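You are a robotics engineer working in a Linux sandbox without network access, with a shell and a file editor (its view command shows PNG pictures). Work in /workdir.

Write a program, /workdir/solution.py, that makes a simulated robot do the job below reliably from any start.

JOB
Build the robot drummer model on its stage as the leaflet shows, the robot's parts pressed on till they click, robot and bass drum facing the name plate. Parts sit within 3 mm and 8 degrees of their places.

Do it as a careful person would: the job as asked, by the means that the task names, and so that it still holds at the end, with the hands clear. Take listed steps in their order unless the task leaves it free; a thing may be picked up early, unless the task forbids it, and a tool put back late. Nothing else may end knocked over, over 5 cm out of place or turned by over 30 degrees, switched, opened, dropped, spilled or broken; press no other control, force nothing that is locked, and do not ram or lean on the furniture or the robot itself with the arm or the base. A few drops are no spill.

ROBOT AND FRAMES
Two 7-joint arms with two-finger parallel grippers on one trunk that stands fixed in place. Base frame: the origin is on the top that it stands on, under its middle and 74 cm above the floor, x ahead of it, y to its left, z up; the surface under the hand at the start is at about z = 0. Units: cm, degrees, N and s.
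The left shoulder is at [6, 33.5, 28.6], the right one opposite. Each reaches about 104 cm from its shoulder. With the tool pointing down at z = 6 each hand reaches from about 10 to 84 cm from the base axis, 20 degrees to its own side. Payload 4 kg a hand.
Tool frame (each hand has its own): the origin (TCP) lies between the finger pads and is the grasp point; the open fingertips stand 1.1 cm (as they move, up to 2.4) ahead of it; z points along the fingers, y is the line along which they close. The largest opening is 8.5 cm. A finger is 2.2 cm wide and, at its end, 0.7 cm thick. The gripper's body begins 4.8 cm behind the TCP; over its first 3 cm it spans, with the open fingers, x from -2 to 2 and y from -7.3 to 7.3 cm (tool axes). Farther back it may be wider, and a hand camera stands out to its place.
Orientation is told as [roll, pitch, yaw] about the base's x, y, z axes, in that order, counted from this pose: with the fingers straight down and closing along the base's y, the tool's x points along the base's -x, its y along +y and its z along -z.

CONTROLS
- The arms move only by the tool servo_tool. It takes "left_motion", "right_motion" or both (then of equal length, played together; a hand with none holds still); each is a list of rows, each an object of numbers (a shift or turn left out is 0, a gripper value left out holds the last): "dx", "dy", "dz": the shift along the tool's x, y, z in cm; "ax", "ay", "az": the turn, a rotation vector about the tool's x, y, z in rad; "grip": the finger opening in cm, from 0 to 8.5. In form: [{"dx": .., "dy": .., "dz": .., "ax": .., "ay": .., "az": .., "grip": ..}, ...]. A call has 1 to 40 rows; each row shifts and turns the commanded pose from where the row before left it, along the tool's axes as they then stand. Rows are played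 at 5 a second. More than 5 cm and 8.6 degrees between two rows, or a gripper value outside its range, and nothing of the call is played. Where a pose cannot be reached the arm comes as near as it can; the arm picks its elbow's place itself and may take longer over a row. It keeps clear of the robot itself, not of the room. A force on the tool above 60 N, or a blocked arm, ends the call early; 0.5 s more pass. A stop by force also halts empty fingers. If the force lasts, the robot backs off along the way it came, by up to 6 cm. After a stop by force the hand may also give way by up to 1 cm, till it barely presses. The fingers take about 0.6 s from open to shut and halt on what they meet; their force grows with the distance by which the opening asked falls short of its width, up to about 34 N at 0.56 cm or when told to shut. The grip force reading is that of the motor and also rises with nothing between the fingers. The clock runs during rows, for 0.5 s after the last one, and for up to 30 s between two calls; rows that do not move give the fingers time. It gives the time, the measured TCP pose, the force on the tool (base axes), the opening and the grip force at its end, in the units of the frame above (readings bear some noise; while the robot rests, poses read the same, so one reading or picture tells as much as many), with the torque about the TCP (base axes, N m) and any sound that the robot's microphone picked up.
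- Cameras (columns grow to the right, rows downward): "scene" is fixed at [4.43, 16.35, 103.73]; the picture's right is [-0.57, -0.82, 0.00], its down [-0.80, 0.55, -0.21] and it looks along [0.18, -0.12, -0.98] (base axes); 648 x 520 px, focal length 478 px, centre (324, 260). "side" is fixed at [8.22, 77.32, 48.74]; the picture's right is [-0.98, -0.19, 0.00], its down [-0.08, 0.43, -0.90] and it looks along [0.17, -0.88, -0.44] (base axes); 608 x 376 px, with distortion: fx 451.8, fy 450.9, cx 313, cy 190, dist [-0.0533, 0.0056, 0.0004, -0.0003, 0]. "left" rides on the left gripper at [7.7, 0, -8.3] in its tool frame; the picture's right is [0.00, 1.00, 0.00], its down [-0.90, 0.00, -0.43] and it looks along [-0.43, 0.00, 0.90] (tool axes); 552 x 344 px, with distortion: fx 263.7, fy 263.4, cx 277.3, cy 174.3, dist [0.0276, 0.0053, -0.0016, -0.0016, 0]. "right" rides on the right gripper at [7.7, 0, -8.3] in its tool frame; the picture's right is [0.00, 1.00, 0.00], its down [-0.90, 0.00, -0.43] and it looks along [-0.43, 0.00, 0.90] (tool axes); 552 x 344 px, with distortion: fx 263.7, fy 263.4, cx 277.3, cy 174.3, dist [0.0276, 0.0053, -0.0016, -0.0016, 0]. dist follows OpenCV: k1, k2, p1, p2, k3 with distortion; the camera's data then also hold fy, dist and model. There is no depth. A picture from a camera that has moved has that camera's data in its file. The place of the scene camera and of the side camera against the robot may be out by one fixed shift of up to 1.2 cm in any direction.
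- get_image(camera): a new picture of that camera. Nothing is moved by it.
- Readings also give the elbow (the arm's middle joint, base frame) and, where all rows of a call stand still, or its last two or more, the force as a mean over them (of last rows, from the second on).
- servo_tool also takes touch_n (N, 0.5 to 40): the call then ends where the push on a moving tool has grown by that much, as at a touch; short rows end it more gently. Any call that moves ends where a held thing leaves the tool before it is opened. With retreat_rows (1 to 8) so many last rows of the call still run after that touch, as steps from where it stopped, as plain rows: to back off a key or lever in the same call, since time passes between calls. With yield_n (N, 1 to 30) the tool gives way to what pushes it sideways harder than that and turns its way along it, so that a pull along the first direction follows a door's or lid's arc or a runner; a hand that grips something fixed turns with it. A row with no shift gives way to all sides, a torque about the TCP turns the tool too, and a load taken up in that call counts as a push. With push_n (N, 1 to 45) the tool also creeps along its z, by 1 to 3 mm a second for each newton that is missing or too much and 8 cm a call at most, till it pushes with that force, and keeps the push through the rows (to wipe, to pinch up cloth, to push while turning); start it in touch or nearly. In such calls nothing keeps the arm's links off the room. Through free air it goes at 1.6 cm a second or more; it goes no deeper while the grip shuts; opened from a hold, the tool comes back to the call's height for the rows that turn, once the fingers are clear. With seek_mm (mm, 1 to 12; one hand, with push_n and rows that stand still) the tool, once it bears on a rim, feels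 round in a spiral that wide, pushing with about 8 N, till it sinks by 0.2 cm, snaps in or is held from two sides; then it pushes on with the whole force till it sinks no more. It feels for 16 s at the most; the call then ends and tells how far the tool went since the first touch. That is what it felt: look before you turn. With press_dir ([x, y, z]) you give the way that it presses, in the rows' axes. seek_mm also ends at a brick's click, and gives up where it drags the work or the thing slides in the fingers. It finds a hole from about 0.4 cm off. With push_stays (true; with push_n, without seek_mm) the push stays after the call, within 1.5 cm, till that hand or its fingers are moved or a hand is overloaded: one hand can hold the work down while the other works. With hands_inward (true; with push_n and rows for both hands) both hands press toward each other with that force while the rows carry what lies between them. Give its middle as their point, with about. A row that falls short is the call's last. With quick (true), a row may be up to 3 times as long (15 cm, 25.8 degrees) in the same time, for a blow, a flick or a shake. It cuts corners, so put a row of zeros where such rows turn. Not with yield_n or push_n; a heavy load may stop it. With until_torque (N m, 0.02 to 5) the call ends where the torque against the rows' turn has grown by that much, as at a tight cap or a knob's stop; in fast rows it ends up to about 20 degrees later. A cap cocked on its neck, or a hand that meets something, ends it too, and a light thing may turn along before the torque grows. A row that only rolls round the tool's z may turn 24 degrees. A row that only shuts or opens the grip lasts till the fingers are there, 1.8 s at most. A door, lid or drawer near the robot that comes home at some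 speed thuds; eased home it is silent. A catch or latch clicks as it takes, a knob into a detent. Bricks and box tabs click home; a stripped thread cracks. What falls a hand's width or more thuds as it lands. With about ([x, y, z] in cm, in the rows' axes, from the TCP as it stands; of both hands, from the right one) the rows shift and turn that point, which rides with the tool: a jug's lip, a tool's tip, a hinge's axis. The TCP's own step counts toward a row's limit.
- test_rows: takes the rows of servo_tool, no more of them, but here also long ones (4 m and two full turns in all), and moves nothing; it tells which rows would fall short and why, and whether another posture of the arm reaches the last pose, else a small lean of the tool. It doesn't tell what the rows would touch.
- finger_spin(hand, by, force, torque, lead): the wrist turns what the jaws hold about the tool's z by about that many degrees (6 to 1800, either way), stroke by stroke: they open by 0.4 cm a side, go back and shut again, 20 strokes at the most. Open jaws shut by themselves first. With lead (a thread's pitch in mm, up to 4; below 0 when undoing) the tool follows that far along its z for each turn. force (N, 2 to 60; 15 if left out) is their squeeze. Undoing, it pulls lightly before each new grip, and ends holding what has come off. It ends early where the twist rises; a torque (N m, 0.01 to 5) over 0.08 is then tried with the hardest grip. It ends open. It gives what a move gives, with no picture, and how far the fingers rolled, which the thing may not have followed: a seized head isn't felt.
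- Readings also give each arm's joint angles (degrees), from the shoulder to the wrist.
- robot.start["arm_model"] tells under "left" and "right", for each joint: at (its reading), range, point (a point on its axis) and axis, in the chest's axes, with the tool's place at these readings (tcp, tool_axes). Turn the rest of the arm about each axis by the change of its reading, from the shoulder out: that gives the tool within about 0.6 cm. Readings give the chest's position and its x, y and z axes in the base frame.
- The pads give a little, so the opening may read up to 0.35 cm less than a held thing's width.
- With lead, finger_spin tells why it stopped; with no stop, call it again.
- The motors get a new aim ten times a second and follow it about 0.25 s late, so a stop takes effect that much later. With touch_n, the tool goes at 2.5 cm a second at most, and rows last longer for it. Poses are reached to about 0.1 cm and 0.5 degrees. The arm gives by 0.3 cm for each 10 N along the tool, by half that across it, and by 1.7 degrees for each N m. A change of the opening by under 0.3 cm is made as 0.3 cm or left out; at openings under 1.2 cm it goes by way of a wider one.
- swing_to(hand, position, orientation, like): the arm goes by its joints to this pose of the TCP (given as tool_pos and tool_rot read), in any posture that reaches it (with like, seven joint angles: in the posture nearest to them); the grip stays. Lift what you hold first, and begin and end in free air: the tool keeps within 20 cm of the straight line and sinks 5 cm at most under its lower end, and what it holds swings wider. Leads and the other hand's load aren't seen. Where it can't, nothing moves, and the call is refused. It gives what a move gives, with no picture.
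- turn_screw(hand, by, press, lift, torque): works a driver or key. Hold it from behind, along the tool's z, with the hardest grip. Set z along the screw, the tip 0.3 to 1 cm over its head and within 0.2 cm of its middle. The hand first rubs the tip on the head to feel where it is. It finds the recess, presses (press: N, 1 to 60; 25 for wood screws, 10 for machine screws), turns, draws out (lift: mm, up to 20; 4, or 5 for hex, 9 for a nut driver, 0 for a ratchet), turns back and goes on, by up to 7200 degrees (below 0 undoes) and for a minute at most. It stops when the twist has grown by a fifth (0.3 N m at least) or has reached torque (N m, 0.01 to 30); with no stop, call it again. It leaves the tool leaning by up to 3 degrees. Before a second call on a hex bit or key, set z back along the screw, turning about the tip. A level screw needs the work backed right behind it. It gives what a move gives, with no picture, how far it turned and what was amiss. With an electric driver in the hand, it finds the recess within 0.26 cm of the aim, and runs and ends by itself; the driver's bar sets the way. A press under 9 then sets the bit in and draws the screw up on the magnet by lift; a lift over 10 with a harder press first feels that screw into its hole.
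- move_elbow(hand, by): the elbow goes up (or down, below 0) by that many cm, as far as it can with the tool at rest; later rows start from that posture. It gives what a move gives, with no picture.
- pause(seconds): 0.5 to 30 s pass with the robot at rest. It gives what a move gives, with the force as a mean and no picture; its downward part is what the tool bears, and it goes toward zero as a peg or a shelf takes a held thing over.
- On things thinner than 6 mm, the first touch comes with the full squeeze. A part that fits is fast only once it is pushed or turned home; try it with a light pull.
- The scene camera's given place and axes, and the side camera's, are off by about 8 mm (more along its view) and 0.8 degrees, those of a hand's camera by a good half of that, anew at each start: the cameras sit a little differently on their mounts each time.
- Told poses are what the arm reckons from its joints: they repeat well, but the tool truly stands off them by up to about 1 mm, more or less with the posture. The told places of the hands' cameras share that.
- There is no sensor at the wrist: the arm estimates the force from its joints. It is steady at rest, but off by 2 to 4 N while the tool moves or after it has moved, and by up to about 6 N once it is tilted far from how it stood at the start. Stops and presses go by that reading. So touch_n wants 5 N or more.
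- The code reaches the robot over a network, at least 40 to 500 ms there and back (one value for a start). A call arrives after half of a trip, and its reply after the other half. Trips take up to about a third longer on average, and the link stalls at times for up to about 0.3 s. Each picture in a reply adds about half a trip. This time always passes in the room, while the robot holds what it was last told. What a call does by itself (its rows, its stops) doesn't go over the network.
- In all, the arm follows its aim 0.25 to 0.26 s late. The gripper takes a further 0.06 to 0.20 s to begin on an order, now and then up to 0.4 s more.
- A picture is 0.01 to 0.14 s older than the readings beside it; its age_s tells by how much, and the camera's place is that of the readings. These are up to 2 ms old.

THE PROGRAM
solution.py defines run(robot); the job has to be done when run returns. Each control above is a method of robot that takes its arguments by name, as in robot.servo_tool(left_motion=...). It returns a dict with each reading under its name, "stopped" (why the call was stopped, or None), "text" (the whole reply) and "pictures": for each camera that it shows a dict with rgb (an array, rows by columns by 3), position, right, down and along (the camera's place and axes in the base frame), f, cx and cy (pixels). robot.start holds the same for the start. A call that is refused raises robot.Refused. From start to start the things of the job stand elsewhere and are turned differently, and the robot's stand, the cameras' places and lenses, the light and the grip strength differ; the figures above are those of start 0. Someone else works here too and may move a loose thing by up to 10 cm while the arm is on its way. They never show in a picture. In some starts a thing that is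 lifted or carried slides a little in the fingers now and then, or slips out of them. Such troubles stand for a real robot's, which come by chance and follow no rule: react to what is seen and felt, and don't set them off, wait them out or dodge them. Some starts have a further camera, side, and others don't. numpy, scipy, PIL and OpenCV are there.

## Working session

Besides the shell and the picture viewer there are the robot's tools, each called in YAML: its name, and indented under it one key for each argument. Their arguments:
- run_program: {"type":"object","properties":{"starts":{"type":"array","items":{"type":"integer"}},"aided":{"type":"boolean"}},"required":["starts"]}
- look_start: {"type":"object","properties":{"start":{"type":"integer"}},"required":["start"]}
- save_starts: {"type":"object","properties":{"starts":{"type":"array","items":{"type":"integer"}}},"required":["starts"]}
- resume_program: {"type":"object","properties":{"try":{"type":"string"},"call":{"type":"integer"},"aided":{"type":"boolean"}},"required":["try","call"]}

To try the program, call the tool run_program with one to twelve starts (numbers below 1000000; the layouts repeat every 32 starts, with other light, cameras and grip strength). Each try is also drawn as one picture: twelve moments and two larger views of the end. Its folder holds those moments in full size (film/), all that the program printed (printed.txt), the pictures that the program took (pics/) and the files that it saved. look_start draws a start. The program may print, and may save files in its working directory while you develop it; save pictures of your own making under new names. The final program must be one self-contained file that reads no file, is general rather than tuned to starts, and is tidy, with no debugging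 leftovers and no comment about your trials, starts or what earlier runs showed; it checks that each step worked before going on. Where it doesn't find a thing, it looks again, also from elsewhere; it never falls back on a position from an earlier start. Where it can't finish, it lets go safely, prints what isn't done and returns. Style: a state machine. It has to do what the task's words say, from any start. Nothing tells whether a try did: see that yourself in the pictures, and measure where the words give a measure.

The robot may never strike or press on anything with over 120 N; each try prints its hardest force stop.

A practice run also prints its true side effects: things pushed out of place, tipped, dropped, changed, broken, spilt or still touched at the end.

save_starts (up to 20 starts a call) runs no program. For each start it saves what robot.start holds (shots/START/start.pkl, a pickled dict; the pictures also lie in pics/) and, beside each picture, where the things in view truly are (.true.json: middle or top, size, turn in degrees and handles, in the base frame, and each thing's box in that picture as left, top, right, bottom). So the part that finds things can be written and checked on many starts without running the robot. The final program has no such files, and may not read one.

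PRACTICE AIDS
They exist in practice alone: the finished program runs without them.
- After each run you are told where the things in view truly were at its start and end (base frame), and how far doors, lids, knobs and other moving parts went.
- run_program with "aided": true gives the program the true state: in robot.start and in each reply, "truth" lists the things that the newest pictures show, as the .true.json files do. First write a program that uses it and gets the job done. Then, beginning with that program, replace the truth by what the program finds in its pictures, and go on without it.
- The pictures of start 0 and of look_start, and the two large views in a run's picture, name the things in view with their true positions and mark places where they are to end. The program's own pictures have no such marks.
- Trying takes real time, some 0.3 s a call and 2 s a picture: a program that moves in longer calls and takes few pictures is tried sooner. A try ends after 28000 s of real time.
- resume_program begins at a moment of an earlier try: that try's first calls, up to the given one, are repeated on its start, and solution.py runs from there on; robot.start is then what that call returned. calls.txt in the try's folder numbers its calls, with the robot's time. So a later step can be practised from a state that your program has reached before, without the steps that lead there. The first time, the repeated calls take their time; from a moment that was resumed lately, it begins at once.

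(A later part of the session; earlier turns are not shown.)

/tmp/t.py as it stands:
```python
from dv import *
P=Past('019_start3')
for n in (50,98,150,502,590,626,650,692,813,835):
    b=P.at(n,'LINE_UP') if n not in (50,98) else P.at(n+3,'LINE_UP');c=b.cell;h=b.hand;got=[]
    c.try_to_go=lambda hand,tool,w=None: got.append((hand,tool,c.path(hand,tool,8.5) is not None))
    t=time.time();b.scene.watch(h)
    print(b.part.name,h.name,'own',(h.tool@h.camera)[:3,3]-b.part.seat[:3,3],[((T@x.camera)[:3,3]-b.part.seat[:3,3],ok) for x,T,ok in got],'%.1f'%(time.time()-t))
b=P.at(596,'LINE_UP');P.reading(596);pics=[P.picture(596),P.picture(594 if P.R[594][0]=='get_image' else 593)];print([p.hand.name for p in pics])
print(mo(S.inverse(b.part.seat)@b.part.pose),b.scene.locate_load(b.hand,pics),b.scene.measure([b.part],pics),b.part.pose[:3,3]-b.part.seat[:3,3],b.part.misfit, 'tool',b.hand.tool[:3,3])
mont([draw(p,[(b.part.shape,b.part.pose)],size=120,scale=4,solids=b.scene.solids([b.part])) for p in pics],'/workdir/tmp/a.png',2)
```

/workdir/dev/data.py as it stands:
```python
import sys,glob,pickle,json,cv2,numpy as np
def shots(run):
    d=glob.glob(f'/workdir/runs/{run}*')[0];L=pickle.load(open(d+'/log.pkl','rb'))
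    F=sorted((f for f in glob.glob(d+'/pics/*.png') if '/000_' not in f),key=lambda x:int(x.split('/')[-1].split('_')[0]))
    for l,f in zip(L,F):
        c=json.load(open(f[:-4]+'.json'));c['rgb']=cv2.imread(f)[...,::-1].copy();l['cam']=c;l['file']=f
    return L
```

```bash
cd /workdir && cat dev/src/30_vision.py dev/src/35_search.py; cat /tmp/t.py; cat dev/dv.py dev/log.py
```

```text
# ------------------------------------------------------------------------------------------- pictures

# Per colour class: log red/green, log blue/green and log brightness against the board, and their spreads.
PALETTE = np.array([[-0.45, -0.25, 0.0, 0.09, 0.06, 0.4],
                    [0.2, -0.25, 0.1, 0.07, 0.07, 0.3],
                    [-0.5, 0.25, 0.0, 0.2, 0.1, 0.45],
                    [0.95, -0.05, -0.3, 0.3, 0.12, 0.45],
                    [0.28, -0.9, 0.3, 0.12, 0.35, 0.45],
                    [0.04, -0.12, 0.7, 0.04, 0.05, 0.2],
                    [0.0, -0.01, 0.3, 0.05, 0.05, 0.35],
                    [0.0, 0.0, -0.7, 0.09, 0.08, 0.35]])
# How often a piece of each colour shows as each class.
SHOWS_AS = np.vstack([0.84 * np.eye(8) + 0.02, [0.14, 0.06, 0.02, 0.03, 0.02, 0.15, 0.43, 0.15],
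                      [0.05, 0.02, 0.02, 0.02, 0.02, 0.25, 0.52, 0.1],
                      [0.2, 0.08, 0.04, 0.01, 0.3, 0.02, 0.03, 0.32]])
CONTRASTS = np.float32([[0.2, 1, -0.5], [0.25, -1, -0.5], [0.15, 0, 1]])


def camera_pose(data):
    return pose(data['position'], Rotation.from_matrix(np.array([data['right'], data['down'], data['along']]).T).as_matrix())


def tones(rgb):
    logs = np.log(np.float32(rgb) + 10)
    return np.stack([logs[..., 0] - logs[..., 1], logs[..., 2] - logs[..., 1], np.log(np.float32(rgb).mean(-1) + 10)], -1)


class Picture:
    """A picture from a hand camera, freed of distortion, with the grippers that may hide things in it."""

    def __init__(self, hand, data, screens):
        self.hand, self.screens = hand, screens
        self.told = camera_pose(data)
        self.focal, self.middle = data['f'], np.array([data['cx'], data['cy']])
        self.size = np.array(data['rgb'].shape[1::-1])
        lens = np.array([[data['f'], 0, data['cx']], [0, data.get('fy', data['f']), data['cy']], [0, 0, 1]])
        ideal = np.array([[data['f'], 0, data['cx']], [0, data['f'], data['cy']], [0, 0, 1]])
        maps = cv2.initUndistortRectifyMap(lens, np.array(data.get('dist', [0.0] * 5)), None, ideal, self.size, cv2.CV_32FC1)
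        self.rgb = cv2.remap(np.uint8(data['rgb']), *maps, cv2.INTER_CUBIC, borderMode=cv2.BORDER_REPLICATE)

    @property
    def camera(self):
        return self.told @ self.hand.mount

    def project(self, points, camera=None):
        """Pixels of the points, and whether they are in the picture."""
        camera = self.camera if camera is None else camera
        local = (points - camera[:3, 3]) @ camera[:3, :3]
        pixels = self.focal * local[..., :2] / np.maximum(local[..., 2:], 0.1) + self.middle
        return pixels, (local[..., 2] > 3) & ((pixels > 6) & (pixels < self.size - 7)).all(-1)

    def classes(self):
        """The chance of each colour class at each pixel, in 255ths. The board, if in view, sets the white balance."""
        tone = tones(cv2.GaussianBlur(self.rgb, (3, 3), 0.6))
        board = tone[(np.abs(tone[..., :2] - PALETTE[GREEN, :2]) < (0.2, 0.15)).all(-1)]
        if len(board) > 8000:
            self.hand.tint = np.median(board[:, :2], 0) - PALETTE[GREEN, :2]
        tone -= np.float32([*self.hand.tint, np.median((board if len(board) > 3000 else tone)[..., 2])])
        misfit = np.stack([((tone - row[:3]) ** 2) @ row[3:] ** -2 for row in np.float32(PALETTE)], -1)
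        odds = (1 + misfit / 6) ** -4.5 / np.float32(PALETTE[:, 3:].prod(1))
        return np.uint8(255 * odds / odds.sum(-1, keepdims=True) + 0.5)

    def edges(self):
        """The strength of the edge at each pixel, as a complex number at twice the angle of the edge."""
        channels = np.float32(self.rgb) @ CONTRASTS
        across, down = (ndimage.gaussian_filter(channels, (1, 1, 0), order=order) for order in ((0, 1, 0), (1, 0, 0)))
        power = np.sum(across ** 2 + down ** 2, -1)
        edges = np.stack([down ** 2 - across ** 2, -2 * across * down], -1).sum(-2) / (power + 5)[..., None]
        return (cv2.GaussianBlur(edges, None, 1.2) - 0.7 * cv2.GaussianBlur(edges, None, 8)).view(np.complex64).ravel()


def blocked(origin, points, solids, margin=0.1):
    """Which of the points are hidden from the origin by any of the solids (shape, pose)."""
    hidden = np.zeros(len(points), bool)
    reach, rays = length(points - origin), unit(points - origin)
    for shape, frame in solids:
        towards = carry(frame, shape.centre[None])[0] - origin
        along = rays @ towards
        near = ~hidden & (towards @ towards - along ** 2 < shape.radius ** 2) & (along - shape.radius < reach)
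        if near.any():
            hits = shape.hits(carry(inverse(frame), origin[None]), rays[near] @ frame[:3, :3], margin).min(0)
            hidden[near] = hits < reach[near] - 0.3 - 3 * margin
    return hidden


def outline(picture, camera, shape, frame, solids):
    """Points on the visible edges of a shape: places, outward normals, their pieces and the colours beside them."""
    points, normals, owners, outside = shape.contour(carry(inverse(frame), camera[None, :3, 3])[0])
    points, normals = carry(frame, points), normals @ frame[:3, :3].T
    keep = picture.project(points, camera)[1]
    keep[keep] = ~blocked(camera[:3, 3], points[keep], solids)
    return points[keep], normals[keep], owners[keep], outside[keep]


def find_edges(picture, pixels, normals, inside, outside, reach):
    """Searches along each normal for the edge between the two colours: offsets in pixels, and their weights."""
    steps = np.arange(-reach - 3, reach + 3.1, 0.5)
    grid = np.float32(pixels[:, None] + steps[:, None] * normals[:, None])
    profile = cv2.remap(np.float32(picture.rgb), grid, None, cv2.INTER_CUBIC, borderMode=cv2.BORDER_REPLICATE) @ CONTRASTS
    slope = length(ndimage.gaussian_filter1d(profile, 1.3, axis=1, order=1)) * 2
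    column, row = np.clip(np.int32(grid + 0.5), 0, picture.size - 1).transpose(2, 0, 1)
    inner = SHOWS_AS[inside]
    outer = np.where(outside[:, None] < 0, (1 - inner) / 7, SHOWS_AS[outside])
    belongs = np.einsum('isk,ik->is', picture.classes[row, column] / 255, inner / (inner + outer))
    fall = ndimage.correlate1d(belongs, np.array([1, 1, 2, 2, 1, 0, -1, -2, -2, -1, -1]) / 7, axis=1)
    peak = (slope >= np.roll(slope, 1, 1)) & (slope > np.roll(slope, -1, 1)) & (np.abs(steps) <= reach)
    merit = peak * slope / (slope + 6) * np.maximum(0.12 + fall, 0.01)
    best = np.clip((merit / (1 + (steps / reach) ** 2)).argmax(1), 1, len(steps) - 2)
    each = np.arange(len(best))
    before, at, after = (slope[each, best + k] for k in (-1, 0, 1))
    offsets = steps[best] + 0.25 * np.clip((before - after) / (before - 2 * at + after - 1e-6), -1, 1)
    return offsets, np.minimum(merit[each, best] * 2.5, 1)


class Guess:
    """A frame that the pictures are to settle, with how far (cm, degrees) it may be from its likeliest pose."""

    def __init__(self, likeliest, shifts, turns, parent=None, start=None):
        self.parent = parent
        self.first = inverse(parent.pose) @ likeliest if parent else likeliest
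        self.spread = np.r_[np.ones(3) * shifts, np.ones(3) * np.radians(turns)]
        self.change = EYE if start is None else inverse(likeliest) @ start

    @property
    def pose(self):
        return (self.parent.pose if self.parent else EYE) @ self.first @ self.change


def settle(models, pictures, solids, reaches=(6, 4, 3, 2), mounts=None):
    """Moves the guesses till the edges of the models (shape, guess, offset) lie on those in the pictures.

    Each picture's camera may give a little, the last one least; with mounts (a guess for each hand) the mounts give too.
    Returns, for each model and picture, the share of edge points that were found and their number.
    """
    wobbles = [Guess(EYE, 0.04 if picture is pictures[-1] else 0.08, 0.12) for picture in pictures]
    guesses = [guess for _, guess, _ in models] + wobbles + list((mounts or {}).values())
    columns = {guess: slice(6 * i, 6 * i + 6) for i, guess in enumerate(guesses)}
    firmness = np.concatenate([guess.spread for guess in guesses]) ** -2.0
    found, counts = np.zeros((2, len(models), len(pictures)))

    def lever(frame, points, pulls):
        pulls = pulls @ frame[:3, :3]
        return np.c_[pulls, np.cross(carry(inverse(frame), points), pulls)]

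    for reach in reaches:
        rows, gaps, weights = [np.zeros((0, len(firmness)))], [[]], [[]]
        placed = [(shape, guess.pose @ offset) for shape, guess, offset in models]
        for (m, (shape, guess, _)), (p, picture) in itertools.product(enumerate(models), enumerate(pictures)):
            camera = picture.camera @ (mounts[picture.hand].pose if mounts else EYE) @ wobbles[p].pose
            others = [*solids, *picture.screens, *placed[:m], *placed[m + 1:]]
            points, normals, owners, outside = outline(picture, camera, *placed[m], others)
            found[m, p], counts[m, p] = 0, len(points)
            if not len(points):
                continue
            flat = (normals @ camera[:3, :3])[:, :2]
            pixels = picture.project(points, camera)[0]
            offsets, weight = find_edges(picture, pixels, unit(flat), shape.colours[owners], outside, reach)
            pulls = normals * (picture.focal / ((points - camera[:3, 3]) @ camera[:3, 2]) / length(flat))[:, None]
            row = np.zeros((len(points), len(firmness)))
            for moved in filter(None, (guess, guess.parent)):
                row[:, columns[moved]] = lever(moved.pose, points, pulls)
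            for moved in filter(None, (wobbles[p], mounts and mounts[picture.hand])):
                row[:, columns[moved]] = -lever(camera, points, pulls)
            rows.append(row), gaps.append(offsets), weights.append(weight)
            found[m, p] = np.mean(weight * (np.abs(offsets) < 1.2))
        rows, gaps, weights = np.vstack(rows), np.concatenate(gaps), np.concatenate(weights)
        changes = np.concatenate([to_motion(guess.change) for guess in guesses])
        step, scale = np.zeros(len(firmness)), reach
        for _ in range(4):
            weighted = rows.T * weights / (1 + ((gaps - rows @ step) / scale) ** 2)
            step = np.linalg.solve(weighted @ rows + np.diag(firmness), weighted @ gaps - firmness * changes)
            scale = max(scale / 2, reach / 4)
        for guess, span in columns.items():
            guess.change = guess.change @ from_motion(step[span])
    return found, counts


def share(found, counts):
    """The share of all the edge points that were found; it is low where there were few to look for."""
    return np.sum(found * counts) / (np.sum(counts) + 30)


# --------------------------------------------------------------------------------------------- search


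class Sight:
    """A picture set against the known solids: how far it sees, and how much each pixel speaks for each colour."""

    def __init__(self, picture, solids):
        self.picture, camera, size = picture, picture.camera, tuple(picture.size)
        self.eye = camera[:3, 3]
        self.lens = np.c_[np.diag([picture.focal] * 2 + [0])[:, :2], (*picture.middle + 0.5, 1)] @ inverse(camera)[:3]
        coarse = cv2.resize(picture.classes, None, fx=0.25, fy=0.25, interpolation=cv2.INTER_AREA)
        rows, columns = np.mgrid[:coarse.shape[0], :coarse.shape[1]] * 4 + 1.5
        rays = np.c_[(np.c_[columns.ravel(), rows.ravel()] - picture.middle) / picture.focal, np.ones(rows.size)] @ camera[:3, :3].T
        depth, known = np.full(len(rays), 500.0), np.zeros((len(rays), 8))
        for shape, frame in (*picture.screens, *solids):
            towards = carry(frame, shape.centre[None])[0] - self.eye
            near = np.flatnonzero(length(np.cross(rays, towards)) < (shape.radius + 0.2) * length(rays))
            hits = shape.hits(carry(inverse(frame), self.eye[None]), rays[near] @ frame[:3, :3])
            nearest = hits.min(0) < depth[near]
            depth[near[nearest]], known[near[nearest]] = hits.min(0)[nearest], SHOWS_AS[shape.colours[hits.argmin(0)[nearest]]]
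        ground = ndimage.gaussian_filter(np.float32(coarse), (10, 10, 0))
        ground[..., [BLUE, RED, YELLOW]] = 0
        ground = 0.84 * ground / (ground.sum(-1, keepdims=True) + 1) + 0.02
        ground = np.maximum(ground, ndimage.maximum_filter(known.reshape(ground.shape), (3, 3, 1)))
        classes = np.float32(picture.classes)
        usual = np.einsum('ijk,ijk->ij', classes, cv2.resize(np.float32(ground), size))
        self.evidence = np.int8(30 * np.log(classes @ np.float32(SHOWS_AS.T) / usual[..., None])).reshape(-1, len(SHOWS_AS))
        self.depth = np.float16(cv2.resize(ndimage.minimum_filter(depth.reshape(rows.shape), 2), size, interpolation=0)).ravel()

    def spots(self, frames, points):
        """Where each point at each pose falls in the picture, as a complex number; its pixel; and whether it is in sight."""
        width, height = self.picture.size.tolist()
        lenses = np.float32(self.lens @ frames)
        u, v, depth = np.moveaxis(lenses[..., :3] @ np.swapaxes(np.float32(points), -1, -2) + lenses[..., 3:], -2, 0)
        u, v = u / np.maximum(depth, 1), v / np.maximum(depth, 1)
        seen = (depth > 3) & (u > 0) & (u < width) & (v > 0) & (v < height)
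        pixels = (np.int32(v) * width + np.int32(u)) * seen
        return (u, v), pixels, seen & (depth < self.depth[pixels] + np.float32(0.6))

    def lookup(self, frames, points):
        return self.spots(frames, points)[1:]


def likeness(shape, frames, sights, count=260):
    """The evidence of colours and edges for the shape at each pose, judged from so many points."""
    points, colours = shape.skin[0][:count], shape.colours[shape.skin[2][:count]]
    strokes, lengths = shape.sketches
    strokes = strokes[:, :12 + count // 7]
    total = np.zeros(len(frames))
    for sight in sights:
        towards = np.einsum('ij,ijk->ik', sight.eye - frames[:, :3, 3], frames[:, :3, :3]) - shape.centre
        lines, nearness = (towards @ SIGHT_LINES.T).argmax(1), 20 / np.maximum(length(towards), 12)
        pixels, seen = sight.lookup(frames, points)
        total += nearness ** 2 * 260 / 30 * (shape.exposure[lines, :count] * seen * sight.evidence[pixels, colours]).mean(1)
        (u, v), pixels, seen = sight.spots(frames, strokes[lines].reshape(len(frames), -1, 3))
        slant = (u[:, 1::2] - u[:, ::2] - 1j * (v[:, 1::2] - v[:, ::2])) ** 2
        agreement = (sight.picture.edges[pixels[:, ::2]] * slant).real / (np.abs(slant) + 1e-6)
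        total += nearness * lengths[lines] * ((agreement - 0.05) * seen[:, ::2]).mean(1)
    return total


def facing(sights, point):
    """The nearest few of the sights that show a point."""
    return sorted((sight for sight in sights if sight.lookup(EYE, point[None])[1][0]), key=lambda sight: length(sight.eye - point))[:7]


def climb(score, frames, pivot, shifts, turns, random, rounds=5, tries=16):
    """Improves each pose by ever smaller random moves about a pivot in its frame. Returns them, the best first."""
< truncated lines 253-375 >
...aw'])@S.pose(-shape.centre*(1,1,0)-(0,0,t['size'][2]/2))
def fitdims(src,call,groups,rounds=(4,3,2,2,2),sig=.15,fixed=()):
    """groups: (pictures, Guess, solids). src: function source."""
    lits=[];
    for li,line in enumerate(src.split('\n')):
        for m in re.finditer(r'(?<![\w.])\d+\.\d+',line): lits.append((li,m.start(),m.end(),float(m.group())))
    keys=sorted({(l[0],l[3]) for l in lits if l[3] not in fixed and '#fix' not in src.split('\n')[l[0]]});x0=np.array([k[1] for k in keys]);x=x0.copy()
    def text(x,fmt='%.5f'):
        L=src.split('\n')
        for li,a,b,v in lits[::-1]:
            if (li,v) in keys: L[li]=L[li][:a]+fmt%x[keys.index((li,v))]+L[li][b:]
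        return '\n'.join(L)
    def build(x):
        ns=dict(S.__dict__);exec(text(x),ns);return eval(call,ns)
    for reach in rounds:
        sh=build(x);D=[(build(x+d),build(x-d)) for d in np.eye(len(x))*.004]
        n=len(x)+6*len(groups);A=[];b=[];W=[]
        for gi,(P,g,sol) in enumerate(groups):
            S.settle([(sh,g,S.EYE)],P,sol,(reach+1,reach))
            for p in P:
                cam=p.camera;pts,nor,own,out=S.outline(p,cam,sh,g.pose,[*sol,*p.screens])
                if not len(pts): continue
                flat=(nor@cam[:3,:3])[:,:2];o,w=S.find_edges(p,p.project(pts)[0],S.unit(flat),sh.colours[own],out,reach)
                pull=nor*(p.focal/((pts-cam[:3,3])@cam[:3,2])/S.length(flat))[:,None]@g.pose[:3,:3];loc=S.carry(S.inverse(g.pose),pts)
                J=np.zeros((len(pts),n));J[:,len(x)+6*gi:len(x)+6*gi+6]=np.c_[pull,np.cross(loc,pull)]
                for k in np.unique(own):
                    m=own==k;V=sh.pieces[k].points;dn=S.length(loc[m][:,None]-V);sup=pull[m]@V.T;sup=(sup-sup.max(1,keepdims=True))/S.length(pull[m])[:,None]
                    ww=np.exp(sup/.01)/(dn+.02);ww/=ww.sum(1,keepdims=True)
                    for j,(a,c) in enumerate(D):
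                        dV=(a.pieces[k].points-c.pieces[k].points)/.008
                        if np.abs(dV).max()>1e-3: J[m,j]=((ww@dV)*pull[m]).sum(1)
                A.append(J);b.append(o);W.append(w)
        A=np.vstack(A);b=np.concatenate(b);W=np.concatenate(W)
        fi=np.r_[np.full(len(x),sig),np.concatenate([g.spread for _,g,_ in groups])]**-2.;c0=np.r_[x-x0,np.concatenate([S.to_motion(g.change) for _,g,_ in groups])];st=np.zeros(n)
        for sc in (reach,reach/2,reach/3,reach/3):
            wt=A.T*W/(1+((b-A@st)/sc)**2);Hs=wt@A+np.diag(fi);st=np.linalg.solve(Hs,wt@b-fi*c0)
        x=x+st[:len(x)]
        for gi,(_,g,_) in enumerate(groups): g.change=g.change@S.from_motion(st[len(x)+6*gi:][:6])
    print(text(x,'%.2f'),'\n  med res %.2f'%np.median(np.abs(b)))
    return build(x)
def source(name,f='/workdir/dev/src/21_parts.py'):
    s=open(f).read();a=s.index(f'def {name}(');return s[a:s.index('\n\n\n',a)]
_R={}
def run13(n):
    if n not in _R:
        L,h=pics(f'013_start{n}');M=pickle.load(open('/workdir/tmp/mounts.pkl','rb'))[f'013_start{n}']
        for k in h: h[k].mount=M[k]
        _R[n]=(L,h)
    return _R[n]
def part_groups(n,name,idx,held,shape,yaw_fix=0,round_=False):
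    """on-table group and held group"""
    L,h=run13(n)
    def tp(l,near=None):
        ts=[t for t in l['truth'] if t['name']==name]
        if not ts: return None
        cam=l['pic'].camera
        t=min(ts,key=lambda t:S.angle(S.unit(np.array(t['centre'])-cam[:3,3]),cam[:3,2]))
        return S.pose(t['centre'])@S.turn(S.Z,t['yaw']+yaw_fix)@S.pose(-shape.centre*(1,1,0)-(0,0,t['size'][2]/2)),t
    G=[]
    T,t=tp(L[idx[0]]);G.append(([L[i]['pic'] for i in idx],S.Guess(T,(.3,.3,.15),(.5,.5,.1 if round_ else 5)),[]))
    if held:
        T,t2=tp(L[held[0]]) or tp(L[held[1]]);G.append(([L[i]['pic'] for i in held],S.Guess(T,(.3,.3,.2),(3,3,.1 if round_ else 5)),[]))
    return G
def show(G,shape,out='/workdir/tmp/a.png',size=110,scale=3.4,cols=4):
    mont([draw(p,[(shape,g.pose)],size=size,scale=scale*1.,rot=False) for P,g,_ in G for p in P],out,cols)
def wire(pic,placed,scale=1.5,gamma=.6):
    im=cv2.resize(pic.rgb[...,::-1].copy(),None,fx=scale,fy=scale,interpolation=cv2.INTER_CUBIC)
    im=(255*(im/255.)**gamma).astype(np.uint8)
    for sh,fr in placed:
      for p in sh.pieces:
        P=S.carry(fr,p.points);loc=(P-pic.camera[:3,3])@pic.camera[:3,2]
        if loc.min()<2: continue
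        uv=pic.project(P)[0]*scale
        cv2.polylines(im,[cv2.convexHull(np.int32(uv))],True,(0,255,0),1,cv2.LINE_AA)
    return im
def replies(run):
    d=glob.glob(f'/workdir/runs/{run}')[0];out=[]
    with open(d+'/replies.pkl','rb') as f:
        while True:
            try: out.append(pickle.load(f))
            except EOFError: break
    return out
def decode(r):
    if isinstance(r,dict):
        r=dict(r);r['pictures']={c:{**p,'rgb':cv2.imdecode(p['rgb'],1)} for c,p in r['pictures'].items()}
    return r
class Replay:
    class Refused(Exception): pass
    class End(BaseException): pass
    def __init__(s,run,stop=None,start=0):
        s.R=replies(run);s.start=decode(s.R[0][2]);s.i=start;s.stop=stop or len(s.R)
    def __getattr__(s,name):
        def call(**k):
            s.i+=1
            if s.i>=min(s.stop,len(s.R)): raise s.End()
            n,_,r=s.R[s.i]
            if n!=name: raise s.End(f'diverged at {s.i}: {n} vs {name}')
            if isinstance(r,str): raise s.Refused(r)
            return decode(r)
        return call
def all_pictures(run,upto=None):
    """cell and the pictures of a run, without replaying the program"""
    rp=Replay(run);cell=S.Cell(rp);P=[]
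    for i,(n,k,r) in enumerate(rp.R):
        if n=='get_image':
            rp.i=i-1;p=[h for h in cell.hands if h.name==k['camera']][0].picture();p.n=i;p.truth=r.get('truth');p.clock=cell.reading['clock'];P.append(p)
            if upto and len(P)>=upto: break
        elif isinstance(r,dict): cell.reading=r
    return cell,P
CLS=np.array([(60,140,60),(60,100,150),(255,120,0),(0,0,255),(0,230,255),(220,255,255),(150,150,150),(30,30,30)],np.uint8)
def classmap(p): return CLS[p.classes.argmax(-1)]
NAMES={'legs':'seated robot legs','torso':'robot torso','right arm':'robot arm','left arm':'robot arm','head':'robot head','snare drum':'model snare drum','floor tom':'model floor tom','bass drum':'model bass drum','large tom':'large model tom','small tom':'small model tom',"large cymbal's stand":'model cymbal stand',"small cymbal's stand":'model cymbal stand','large cymbal':'large model cymbal','small cymbal':'small model cymbal'}
def room(n):
    cell,P=all_pictures(f'015_start{n}');sc=S.Scene(cell);st,bo,le,m=pickle.load(open('/workdir/tmp/rooms.pkl','rb'))[n]
    sc.stage.pose,sc.leaflet.pose,sc.unseen.pose=st,le,None;sc.board.pose=sc.furniture.pose=sc.rack.pose=bo
    for h,k in zip(cell.hands,m): h.mount=k
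    return cell,sc,P
def versus(part,T,tr):
    c=S.carry(T,part.shape.centre[None])[0];ts=[t for t in tr if t['name']==NAMES[part.name]]
    if not ts: return 'no truth',False
    t=min(ts,key=lambda t:S.length(c-t['centre']));d=S.length(c-t['centre']);tilt=S.angle(T[:3,2],S.Z);yaw=np.degrees(np.arctan2(T[1,0],T[0,0]))
    dy=0 if part.kind.is_round else (yaw-t['yaw']+180)%360-180
    return 'd %.2f tilt %3.0f/%3.0f dyaw %4.0f'%(d,tilt,t['tilt'],dy),d<.7 and abs(tilt-t['tilt'])<12 and (abs(dy)<12 or t['tilt']>40)
def staged(n,k):
    cell,sc,P=room(n)
    for p,T in zip(sc.parts,pickle.load(open(f'/workdir/tmp/parts{n}.pkl','rb'))): p.pose=T
    for p in sc.parts[:k]: p.pose=p.seat;p.seated=True
    return cell,sc,S.Planner(cell),sc.parts[k]
def why(cell,hand,part,frame,top=8):
    G,W,C=part.kind.grasps;T=(frame@part.kind.spins[:,None]@G).reshape(-1,4,4);W=np.tile(W,len(part.kind.spins))
    tilt=S.angle(T[:,:3,2],-S.Z);lee=np.min([hand.leeway(f) for f in (T,T@S.BACK,S.LIFT@T)],0);ok=(tilt<72)&(lee>4);print(hand.name,'tilt ok',(tilt<72).sum(),'reach ok',ok.sum())
    idx=np.flatnonzero(ok);things=[t for t in cell.things if t.pose is not None and t is not part];R=np.full((len(things),len(idx)),9.)
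    for i,t in enumerate(things):
        for w in np.unique(W[idx]):
            m=W[idx]==w;t0=T[idx[m]]
            for f,sp in ((t0,0),(t0,S.SPARE),(t0@S.shift(z=-2.5),S.SPARE),(t0@S.BACK,S.SPARE),(S.LIFT@t0,0)):
                R[i,m]=np.minimum(R[i,m],cell.clearance(hand,f,w+sp,skip=[o for o in cell.things if o is not t]))
    for j in np.argsort(-R.min(0))[:top]: print('   g',idx[j]%len(G),'w',W[idx[j]],'tilt %d lee %d'%(tilt[idx[j]],lee[idx[j]]),[(things[i].name,round(float(R[i,j]),2)) for i in np.argsort(R[:,j])[:2]])
def replay(run,stop=None,folder=None):
    import os;folder=folder or '/workdir/tmp';S.pickle=pickle;S.time=time
    exec(open('/workdir/dev/log.py').read(),S.__dict__);S._logged(folder)
    class R(Replay):
        def __getattr__(s,name):
            f=Replay.__getattr__(s,name)
            def call(**k):
                s.n=s.i+1;return f(**k)
            return call
    rp=R(run,stop);rp.n=0;b=S.Builder(rp)
    try: b.run()
    except Replay.End as e: print('end',e)
    return b
def snaps(run):
    out=[]
    with open(glob.glob(f'/workdir/runs/{run}')[0]+'/snaps.pkl','rb') as f:
        while True:
            try: out.append(pickle.load(f))
            except EOFError: return out
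class Past:
    """a run's replies and snapshots; at(n) gives a Builder in the state that began last before call n"""
    def __init__(s,run):
        s.rp=Replay(run);s.R=s.rp.R;s.snaps=snaps(run);s.b=S.Builder(s.rp)
    def reading(s,n,move=True):
        while s.R[n][0]=='get_image' or not isinstance(s.R[n][2],dict): n-=1
        holds={h:h.hold for h in s.b.cell.hands if h.load and move};s.b.cell.reading=s.R[n][2]
        for h,k in holds.items(): h.load.pose=h.tool@k
    def picture(s,n):
        c=s.b.cell;old=c.reading;keep=[(h.load,h.load.pose) for h in c.hands if h.load];s.reading(n);s.rp.i=n-1
        p=[h for h in c.hands if h.name==s.R[n][1]['camera']][0].picture();p.n=n;c.reading=old
        for l,T in keep: l.pose=T
        return p
    def pictures(s,a,b): return [s.picture(n) for n in range(a,b+1) if s.R[n][0]=='get_image']
    def load(s,sn,pictures=False):
        b=s.b;sc=b.scene;vars(b).update(sn['builder']);b.part=None if sn['part'] is None else sc.parts[sn['part']]
        b.hand=next((h for h in b.cell.hands if h.name==sn['hand']),None)
        for t,d in zip(b.cell.things,sn['things']): vars(t).update({k:v for k,v in d.items() if k in('pose','seated','clicked','done','certain','tries')})
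        for h,d in zip(b.cell.hands,sn['hands']): vars(h).update({k:v for k,v in d.items() if k!='hold'});h.first_hold=d.get('first_hold',d.get('hold'));h.load=None if d['load'] is None else sc.parts[d['load']]
        s.reading(sn['n'],False)
        if pictures:
            for p,L in zip(sc.parts,sn['pictures']): p.pictures=[s.picture(n) for n in L if n] if p is b.part else []
        return b
    def at(s,n,state=None,pictures=False): return s.load([sn for sn in s.snaps if sn['n']<=n and state in(None,sn['state'])][-1],pictures)


# ---- dev only: logging and snapshots
def _snapshot(b,state):
    sc=b.scene;idx=lambda p:None if p is None else sc.parts.index(p)
    plain=lambda o:{k:v for k,v in vars(o).items() if v is None or isinstance(v,(int,float,bool,str,np.ndarray,np.generic))}
    return dict(n=vars(b.cell.robot).get('n',0),state=state,part=idx(b.part),hand=b.hand and b.hand.name,builder={k:v for k,v in plain(b).items() if k not in('part','hand')},
        things=[plain(t) for t in b.cell.things],pictures=[[vars(q).get('n') for q in p.pictures] for p in sc.parts],
        hands=[{**plain(h),'load':idx(h.load)} for h in b.cell.hands],clock=b.cell.reading['clock'])


def _logged(folder='.'):
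    f=open(folder+'/log.txt','w');g=open(folder+'/snaps.pkl','wb');np.set_printoptions(precision=2,suppress=True,linewidth=200);st={}
    def log(*a): print('%4.0f #%d'%(st['b'].cell.reading['clock'],vars(st['b'].cell.robot).get('n',0)),*a,file=f,flush=True)
    def wrap(cls,name,before=None,after=None):
        if not hasattr(cls,name): return
        old=getattr(cls,name)
        def new(self,*a,**k):
            if cls is Builder: st['b']=self
            c=before(self,*a,**k) if before else None
            try: r=old(self,*a,**k)
            except Setback as e:
                if cls is Builder and name.upper() in State.__members__: log('  !!',e)
                raise
            if after: after(self,r,c,*a,**k)
            return r
        setattr(cls,name,new)
    def mo(T): v=to_motion(T);return np.r_[v[:3],np.degrees(v[3:])]
    def enter(b,n):
        pickle.dump(_snapshot(b,n.upper()),g);g.flush()
        if n!='choose': log(n.upper(),b.part.name if b.part else '',b.hand.name if b.hand else '')
    for s in State:
        wrap(Builder,s.name.lower(),lambda b,n=s.name.lower(): enter(b,n))
    wrap(Hand,'picture',None,lambda h,r,c: setattr(r,'n',vars(h.cell.robot).get('n',0)))
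    wrap(Builder,'close_on',None,lambda b,r,c,hand,grasp,width: log('   grip',hand.name,'at',b.part.pose[:3,3],'g',grasp[:3,3],grasp[:3,2],'w %.2f/%.2f'%(hand.width,width),'tilt %.0f'%angle(hand.tool[:3,2],-Z)))
    wrap(Scene,'locate_load',lambda s,h,*p:h.hold,lambda s,r,c,h,*p: log('   load',r,'%.2f'%st['share'],mo(pose(c[:3,3]*0,c[:3,:3])@inverse(c)@h.hold@pose(rotation=c[:3,:3].T))))
    wrap(Scene,'refine',lambda s,p,q:p.pose,lambda s,r,c,p,q: log('   refine',r,'%.2f'%st['share'],mo(inverse(c)@p.pose)))
    wrap(Scene,'measure',lambda s,P,Q:(s.stage.pose,st.update(sh=[])),lambda s,r,c,P,Q: log('   measure',len(Q),np.array(st['sh']),'stage',mo(inverse(c[0])@s.stage.pose)[[0,1,5]],*[mo(inverse(p.seat)@p.pose) for p in P]))
    wrap(Scene,'confirm',None,lambda s,r,c,p,*a: log('   confirm',p.name,r,'%.2f'%st['share'],p.certain,mo(p.pose) if p.pose is not None else None) if st['b'].part else None)
    wrap(Scene,'find_parts',None,lambda s,r,c,P,Q: log('   found',[(p.name,p.pose is not None) for p in P if p.pose is None or not p.certain]))
    wrap(Hand,'push',lambda h,*F,**k:h.tool,lambda h,r,c,*F,**k: log('   push',F,k,h.tool[:3,3]-c[:3,3],h.cell.sounds,h.read('contact_force'),'h %.2f'%h.load.misfit[1] if h.load else ''))
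    wrap(Hand,'servo',None,lambda h,r,c,*a,**k: r and log('   stop',h.name,r.replace('stopped in ','').replace(': the force on the tool changed by as much as was asked','')[:90 if 'as was asked' not in r else 8],h.tool[:3,3],h.read('contact_force'),'h %.2f'%h.load.misfit[1] if h.load else ''))
    wrap(Cell,'try_to_go',None,lambda s,r,c,h,e,*a: r or log('   no way',h.name,e[:3,3],e[:3,2]))
    wrap(Scene,'watch',None,lambda s,r,c,h: log('   watch',(h.other.tool@h.other.camera)[:3,3]-h.load.seat[:3,3],'own',(h.tool@h.camera)[:3,3]-h.load.seat[:3,3]))
    old=share
    def sh(*a): v=old(*a);st['share']=v;st.setdefault('sh',[]).append(v);return v
    globals()['share']=sh
    return log


def run(robot):
    log=_logged();b=Builder(Recorder(robot))
    b.run()
    log('END',b.setbacks,time.process_time())
    print('clock %.0f setbacks %d'%(b.cell.reading['clock'],b.setbacks))
```

```bash
cd /workdir && sed -n 66,132p dev/src/35_search.py; echo ------; cat /tmp/t.py; echo -----; head -30 dev/dv.py; cat dev/ed.py dev/rec.py; ls runs | tail -30; df -h /workdir | tail -1
```

```text
def climb(score, frames, pivot, shifts, turns, random, rounds=5, tries=16):
    """Improves each pose by ever smaller random moves about a pivot in its frame. Returns them, the best first."""
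    for shrink in 0.72 ** np.arange(rounds):
        moves = random.normal(size=(len(frames), tries, 6)) * shrink * np.r_[np.ones(3) * shifts, np.ones(3) * np.radians(turns)]
        moves *= random.random(moves.shape) < 0.6
        moves[:, 0] = 0
        trials = frames[:, None] @ pose(pivot) @ from_motion(moves) @ pose(-np.array(pivot))
        scores = score(trials.reshape(-1, 4, 4)).reshape(len(frames), tries)
        frames, scores = trials[np.arange(len(frames)), scores.argmax(1)], scores.max(1)
    return frames[np.argsort(-scores)], -np.sort(-scores)


def find_sheet(sights, colours, x, y, plane, starts, random):
    """Slides a rectangle of these colours, given in a plane of its frame, to where the pictures show it.

    Returns its pose and how well the colours inside and just outside it agree, from -1 to 1.
    """
    grid = random.uniform((x[0] - 3, y[0] - 3, 0), (x[1] + 3, y[1] + 3, 0), (700, 3))
    signs = np.where((grid[:, 0] > x[0]) & (grid[:, 0] < x[1]) & (grid[:, 1] > y[0]) & (grid[:, 1] < y[1]), 1, -1)
    points = carry(plane, grid)
    shares = [sight.picture.classes[..., colours].sum(-1, dtype=np.int16).ravel() for sight in sights]

    def score(frames):
        total = views = 0
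        for sight, share in zip(sights, shares):
            pixels, seen = sight.lookup(frames, points)
            total = total + (share[pixels] / np.float32(128) - 1) * seen
            views = views + seen
        return total / (views + 0.3) @ signs / len(signs)

    starts = starts[np.argsort(-score(starts))[:5]]
    frames, scores = climb(score, starts, (0, 0, 0), (2.5, 2.5, 0), (0, 0, 6), random, rounds=9)
    return frames[0], scores[0]


def blobs(sights, keys, solids):
    """For each key, a tuple of colours: the places that show those colours from all sides, the surest first."""
    grid = np.moveaxis(np.mgrid[-5:64:0.6, -54:54:0.6, 0.5:10:0.6], 0, -1)
    points = grid.reshape(-1, 3)
    total, views = np.zeros((len(keys), len(points)), np.float32), np.zeros(len(points), np.float32)
    for sight in sights:
        pixels, seen = sight.lookup(EYE, points)
        views += seen
        for row, key in zip(total, keys):
            row += sight.evidence[:, key].max(1)[pixels] * seen
    found = {}
    for row, key in zip(total / 30 / (views + 1), keys):
        hot = np.flatnonzero((row > 0.7) & (views > 1))
        for shape, frame in solids:
            hot = hot[shape.distance(carry(inverse(frame), points[hot])) > 0.35]
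        solid = np.zeros_like(row)
        solid[hot] = row[hot]
        hot = hot[np.argsort(-(ndimage.uniform_filter(solid.reshape(grid.shape[:3]), 3).ravel() + solid)[hot])]
        found[key] = apart(points[hot], 16)
    return found


def apart(points, count):
    """The first few of the points that are not over one another."""
    kept = []
    while len(points) and len(kept) < count:
        kept.append(points[0])
        points = points[length(points[:, :2] - points[0, :2]) > 3]
    return kept


------
from dv import *
P=Past('019_start3')
for n in (50,98,150,502,590,626,650,692,813,835):
    b=P.at(n,'LINE_UP') if n not in (50,98) else P.at(n+3,'LINE_UP');c=b.cell;h=b.hand;got=[]
    c.try_to_go=lambda hand,tool,w=None: got.append((hand,tool,c.path(hand,tool,8.5) is not None))
    t=time.time();b.scene.watch(h)
    print(b.part.name,h.name,'own',(h.tool@h.camera)[:3,3]-b.part.seat[:3,3],[((T@x.camera)[:3,3]-b.part.seat[:3,3],ok) for x,T,ok in got],'%.1f'%(time.time()-t))
b=P.at(596,'LINE_UP');P.reading(596);pics=[P.picture(596),P.picture(594 if P.R[594][0]=='get_image' else 593)];print([p.hand.name for p in pics])
print(mo(S.inverse(b.part.seat)@b.part.pose),b.scene.locate_load(b.hand,pics),b.scene.measure([b.part],pics),b.part.pose[:3,3]-b.part.seat[:3,3],b.part.misfit, 'tool',b.hand.tool[:3,3])
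mont([draw(p,[(b.part.shape,b.part.pose)],size=120,scale=4,solids=b.scene.solids([b.part])) for p in pics],'/workdir/tmp/a.png',2)
-----
import sys,time; sys.path[:0]=['/workdir','/workdir/dev']
import glob,re,types,pickle
import numpy as np,cv2
np.set_printoptions(precision=2,suppress=True,linewidth=170)
S=types.ModuleType('S');exec(compile(''.join(open(f).read() for f in sorted(glob.glob('/workdir/dev/src/[0-9]*.py'))),'/workdir/tmp/lib.py','exec'),S.__dict__)
open('/workdir/tmp/lib.py','w').write(''.join(open(f).read() for f in sorted(glob.glob('/workdir/dev/src/[0-9]*.py'))))
from data import shots
from mont import mont
from truth import truth
class H:
    def __init__(s,n): s.name=n;s.mount=np.eye(4)
def pics(run):
    hands={n:H(n) for n in ('left','right')};L=shots(run)
    for l in L:
        l['pic']=S.Picture(hands[l['hand']],l['cam'],[(S.gripper(l['widths'][n]),l['tools'][n]) for n in hands])
    return L,hands
COL=[(0,255,0),(0,128,255),(255,255,0),(255,0,255),(0,0,255),(0,255,255),(255,255,255),(0,255,0),(0,100,255),(255,0,255)]
def draw(pic,placed,centre=None,size=110,scale=4,solids=(),rot=True):
    cam=pic.camera
    if centre is None: centre=pic.project(S.carry(placed[0][1],placed[0][0].centre[None]))[0][0]
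    M=np.array([[scale,0,scale*(size/2-centre[0])],[0,scale,scale*(size/2-centre[1])]],float)
    im=cv2.warpAffine((255*(pic.rgb[...,::-1]/255.)**.8).astype(np.uint8),M,(int(size*scale),int(size*scale)),flags=cv2.INTER_CUBIC)
    for i,(sh,fr) in enumerate(placed):
        P,N,a,b=S.outline(pic,cam,sh,fr,[*solids,*pic.screens,*placed[:i],*placed[i+1:]])
        if not len(P): continue
        uv=pic.project(P)[0]@M[:,:2].T+M[:,2]
        for q,c in zip(uv,sh.colours[a]): cv2.circle(im,(int(q[0]*16),int(q[1]*16)),16,COL[c],-1,cv2.LINE_AA,4)
    return cv2.rotate(im,cv2.ROTATE_180) if rot else im
def calibrate(L,hands,T0,shape,reaches=(14,10,7,5,3,2,2)):
    g=S.Guess(T0,(1,1,.01),(.02,.02,3));m={h:S.Guess(S.EYE,.6,.6) for h in hands.values()}
import re,glob
def F(k): return glob.glob(f'/workdir/dev/src/{k}_*.py')[0]
def sub(k,a,b):
    p=F(k);s=open(p).read();assert s.count(a)>=1,(p,a);open(p,'w').write(s.replace(a,b))
def cut(k,a,b,new):
    """replace from the text a up to (not including) the text b; b=None: to the end"""
    p=F(k);s=open(p).read();i=s.index(a);j=len(s) if b is None else s.index(b,i+1);open(p,'w').write(s[:i]+new+s[j:])
def add(k,new): open(F(k),'a').write(new)


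# ---- dev only: records the robot's replies for offline replay
import pickle, time
class Recorder:
    def __init__(s, robot):
        s.robot=robot; s.start=robot.start; s.Refused=robot.Refused; s.f=open('replies.pkl','wb'); s.dump('start',{},robot.start,True); s.n=0
    def dump(s,name,k,r,keep):
        if isinstance(r,dict):
            r=dict(r);r['pictures']={c:{**p,'rgb':cv2.imencode('.png',np.uint8(p['rgb']))[1]} for c,p in (r.get('pictures') or {}).items() if keep}
        pickle.dump((name,k,r),s.f);s.f.flush()
    def __getattr__(s,name):
        def call(**k):
            s.n+=1
            try: r=getattr(s.robot,name)(**k)
            except s.Refused as e: s.dump(name,k,str(e),False);raise
            s.dump(name,k,r,name=='get_image');return r
        return call
008_start14
009_start14
010_start13
011_start12
011_start44
011_start76
012_start14
013_start14
013_start22
013_start46
013_start78
014_start14
015_start0
015_start1
015_start11
015_start15
015_start21
015_start23
015_start25
015_start27
015_start3
015_start4
015_start6
015_start7
016_start14
017_start14
018_start0
018_start3
019_start0
019_start3
/dev/vda        252G  2.4G   79G   3% /
```

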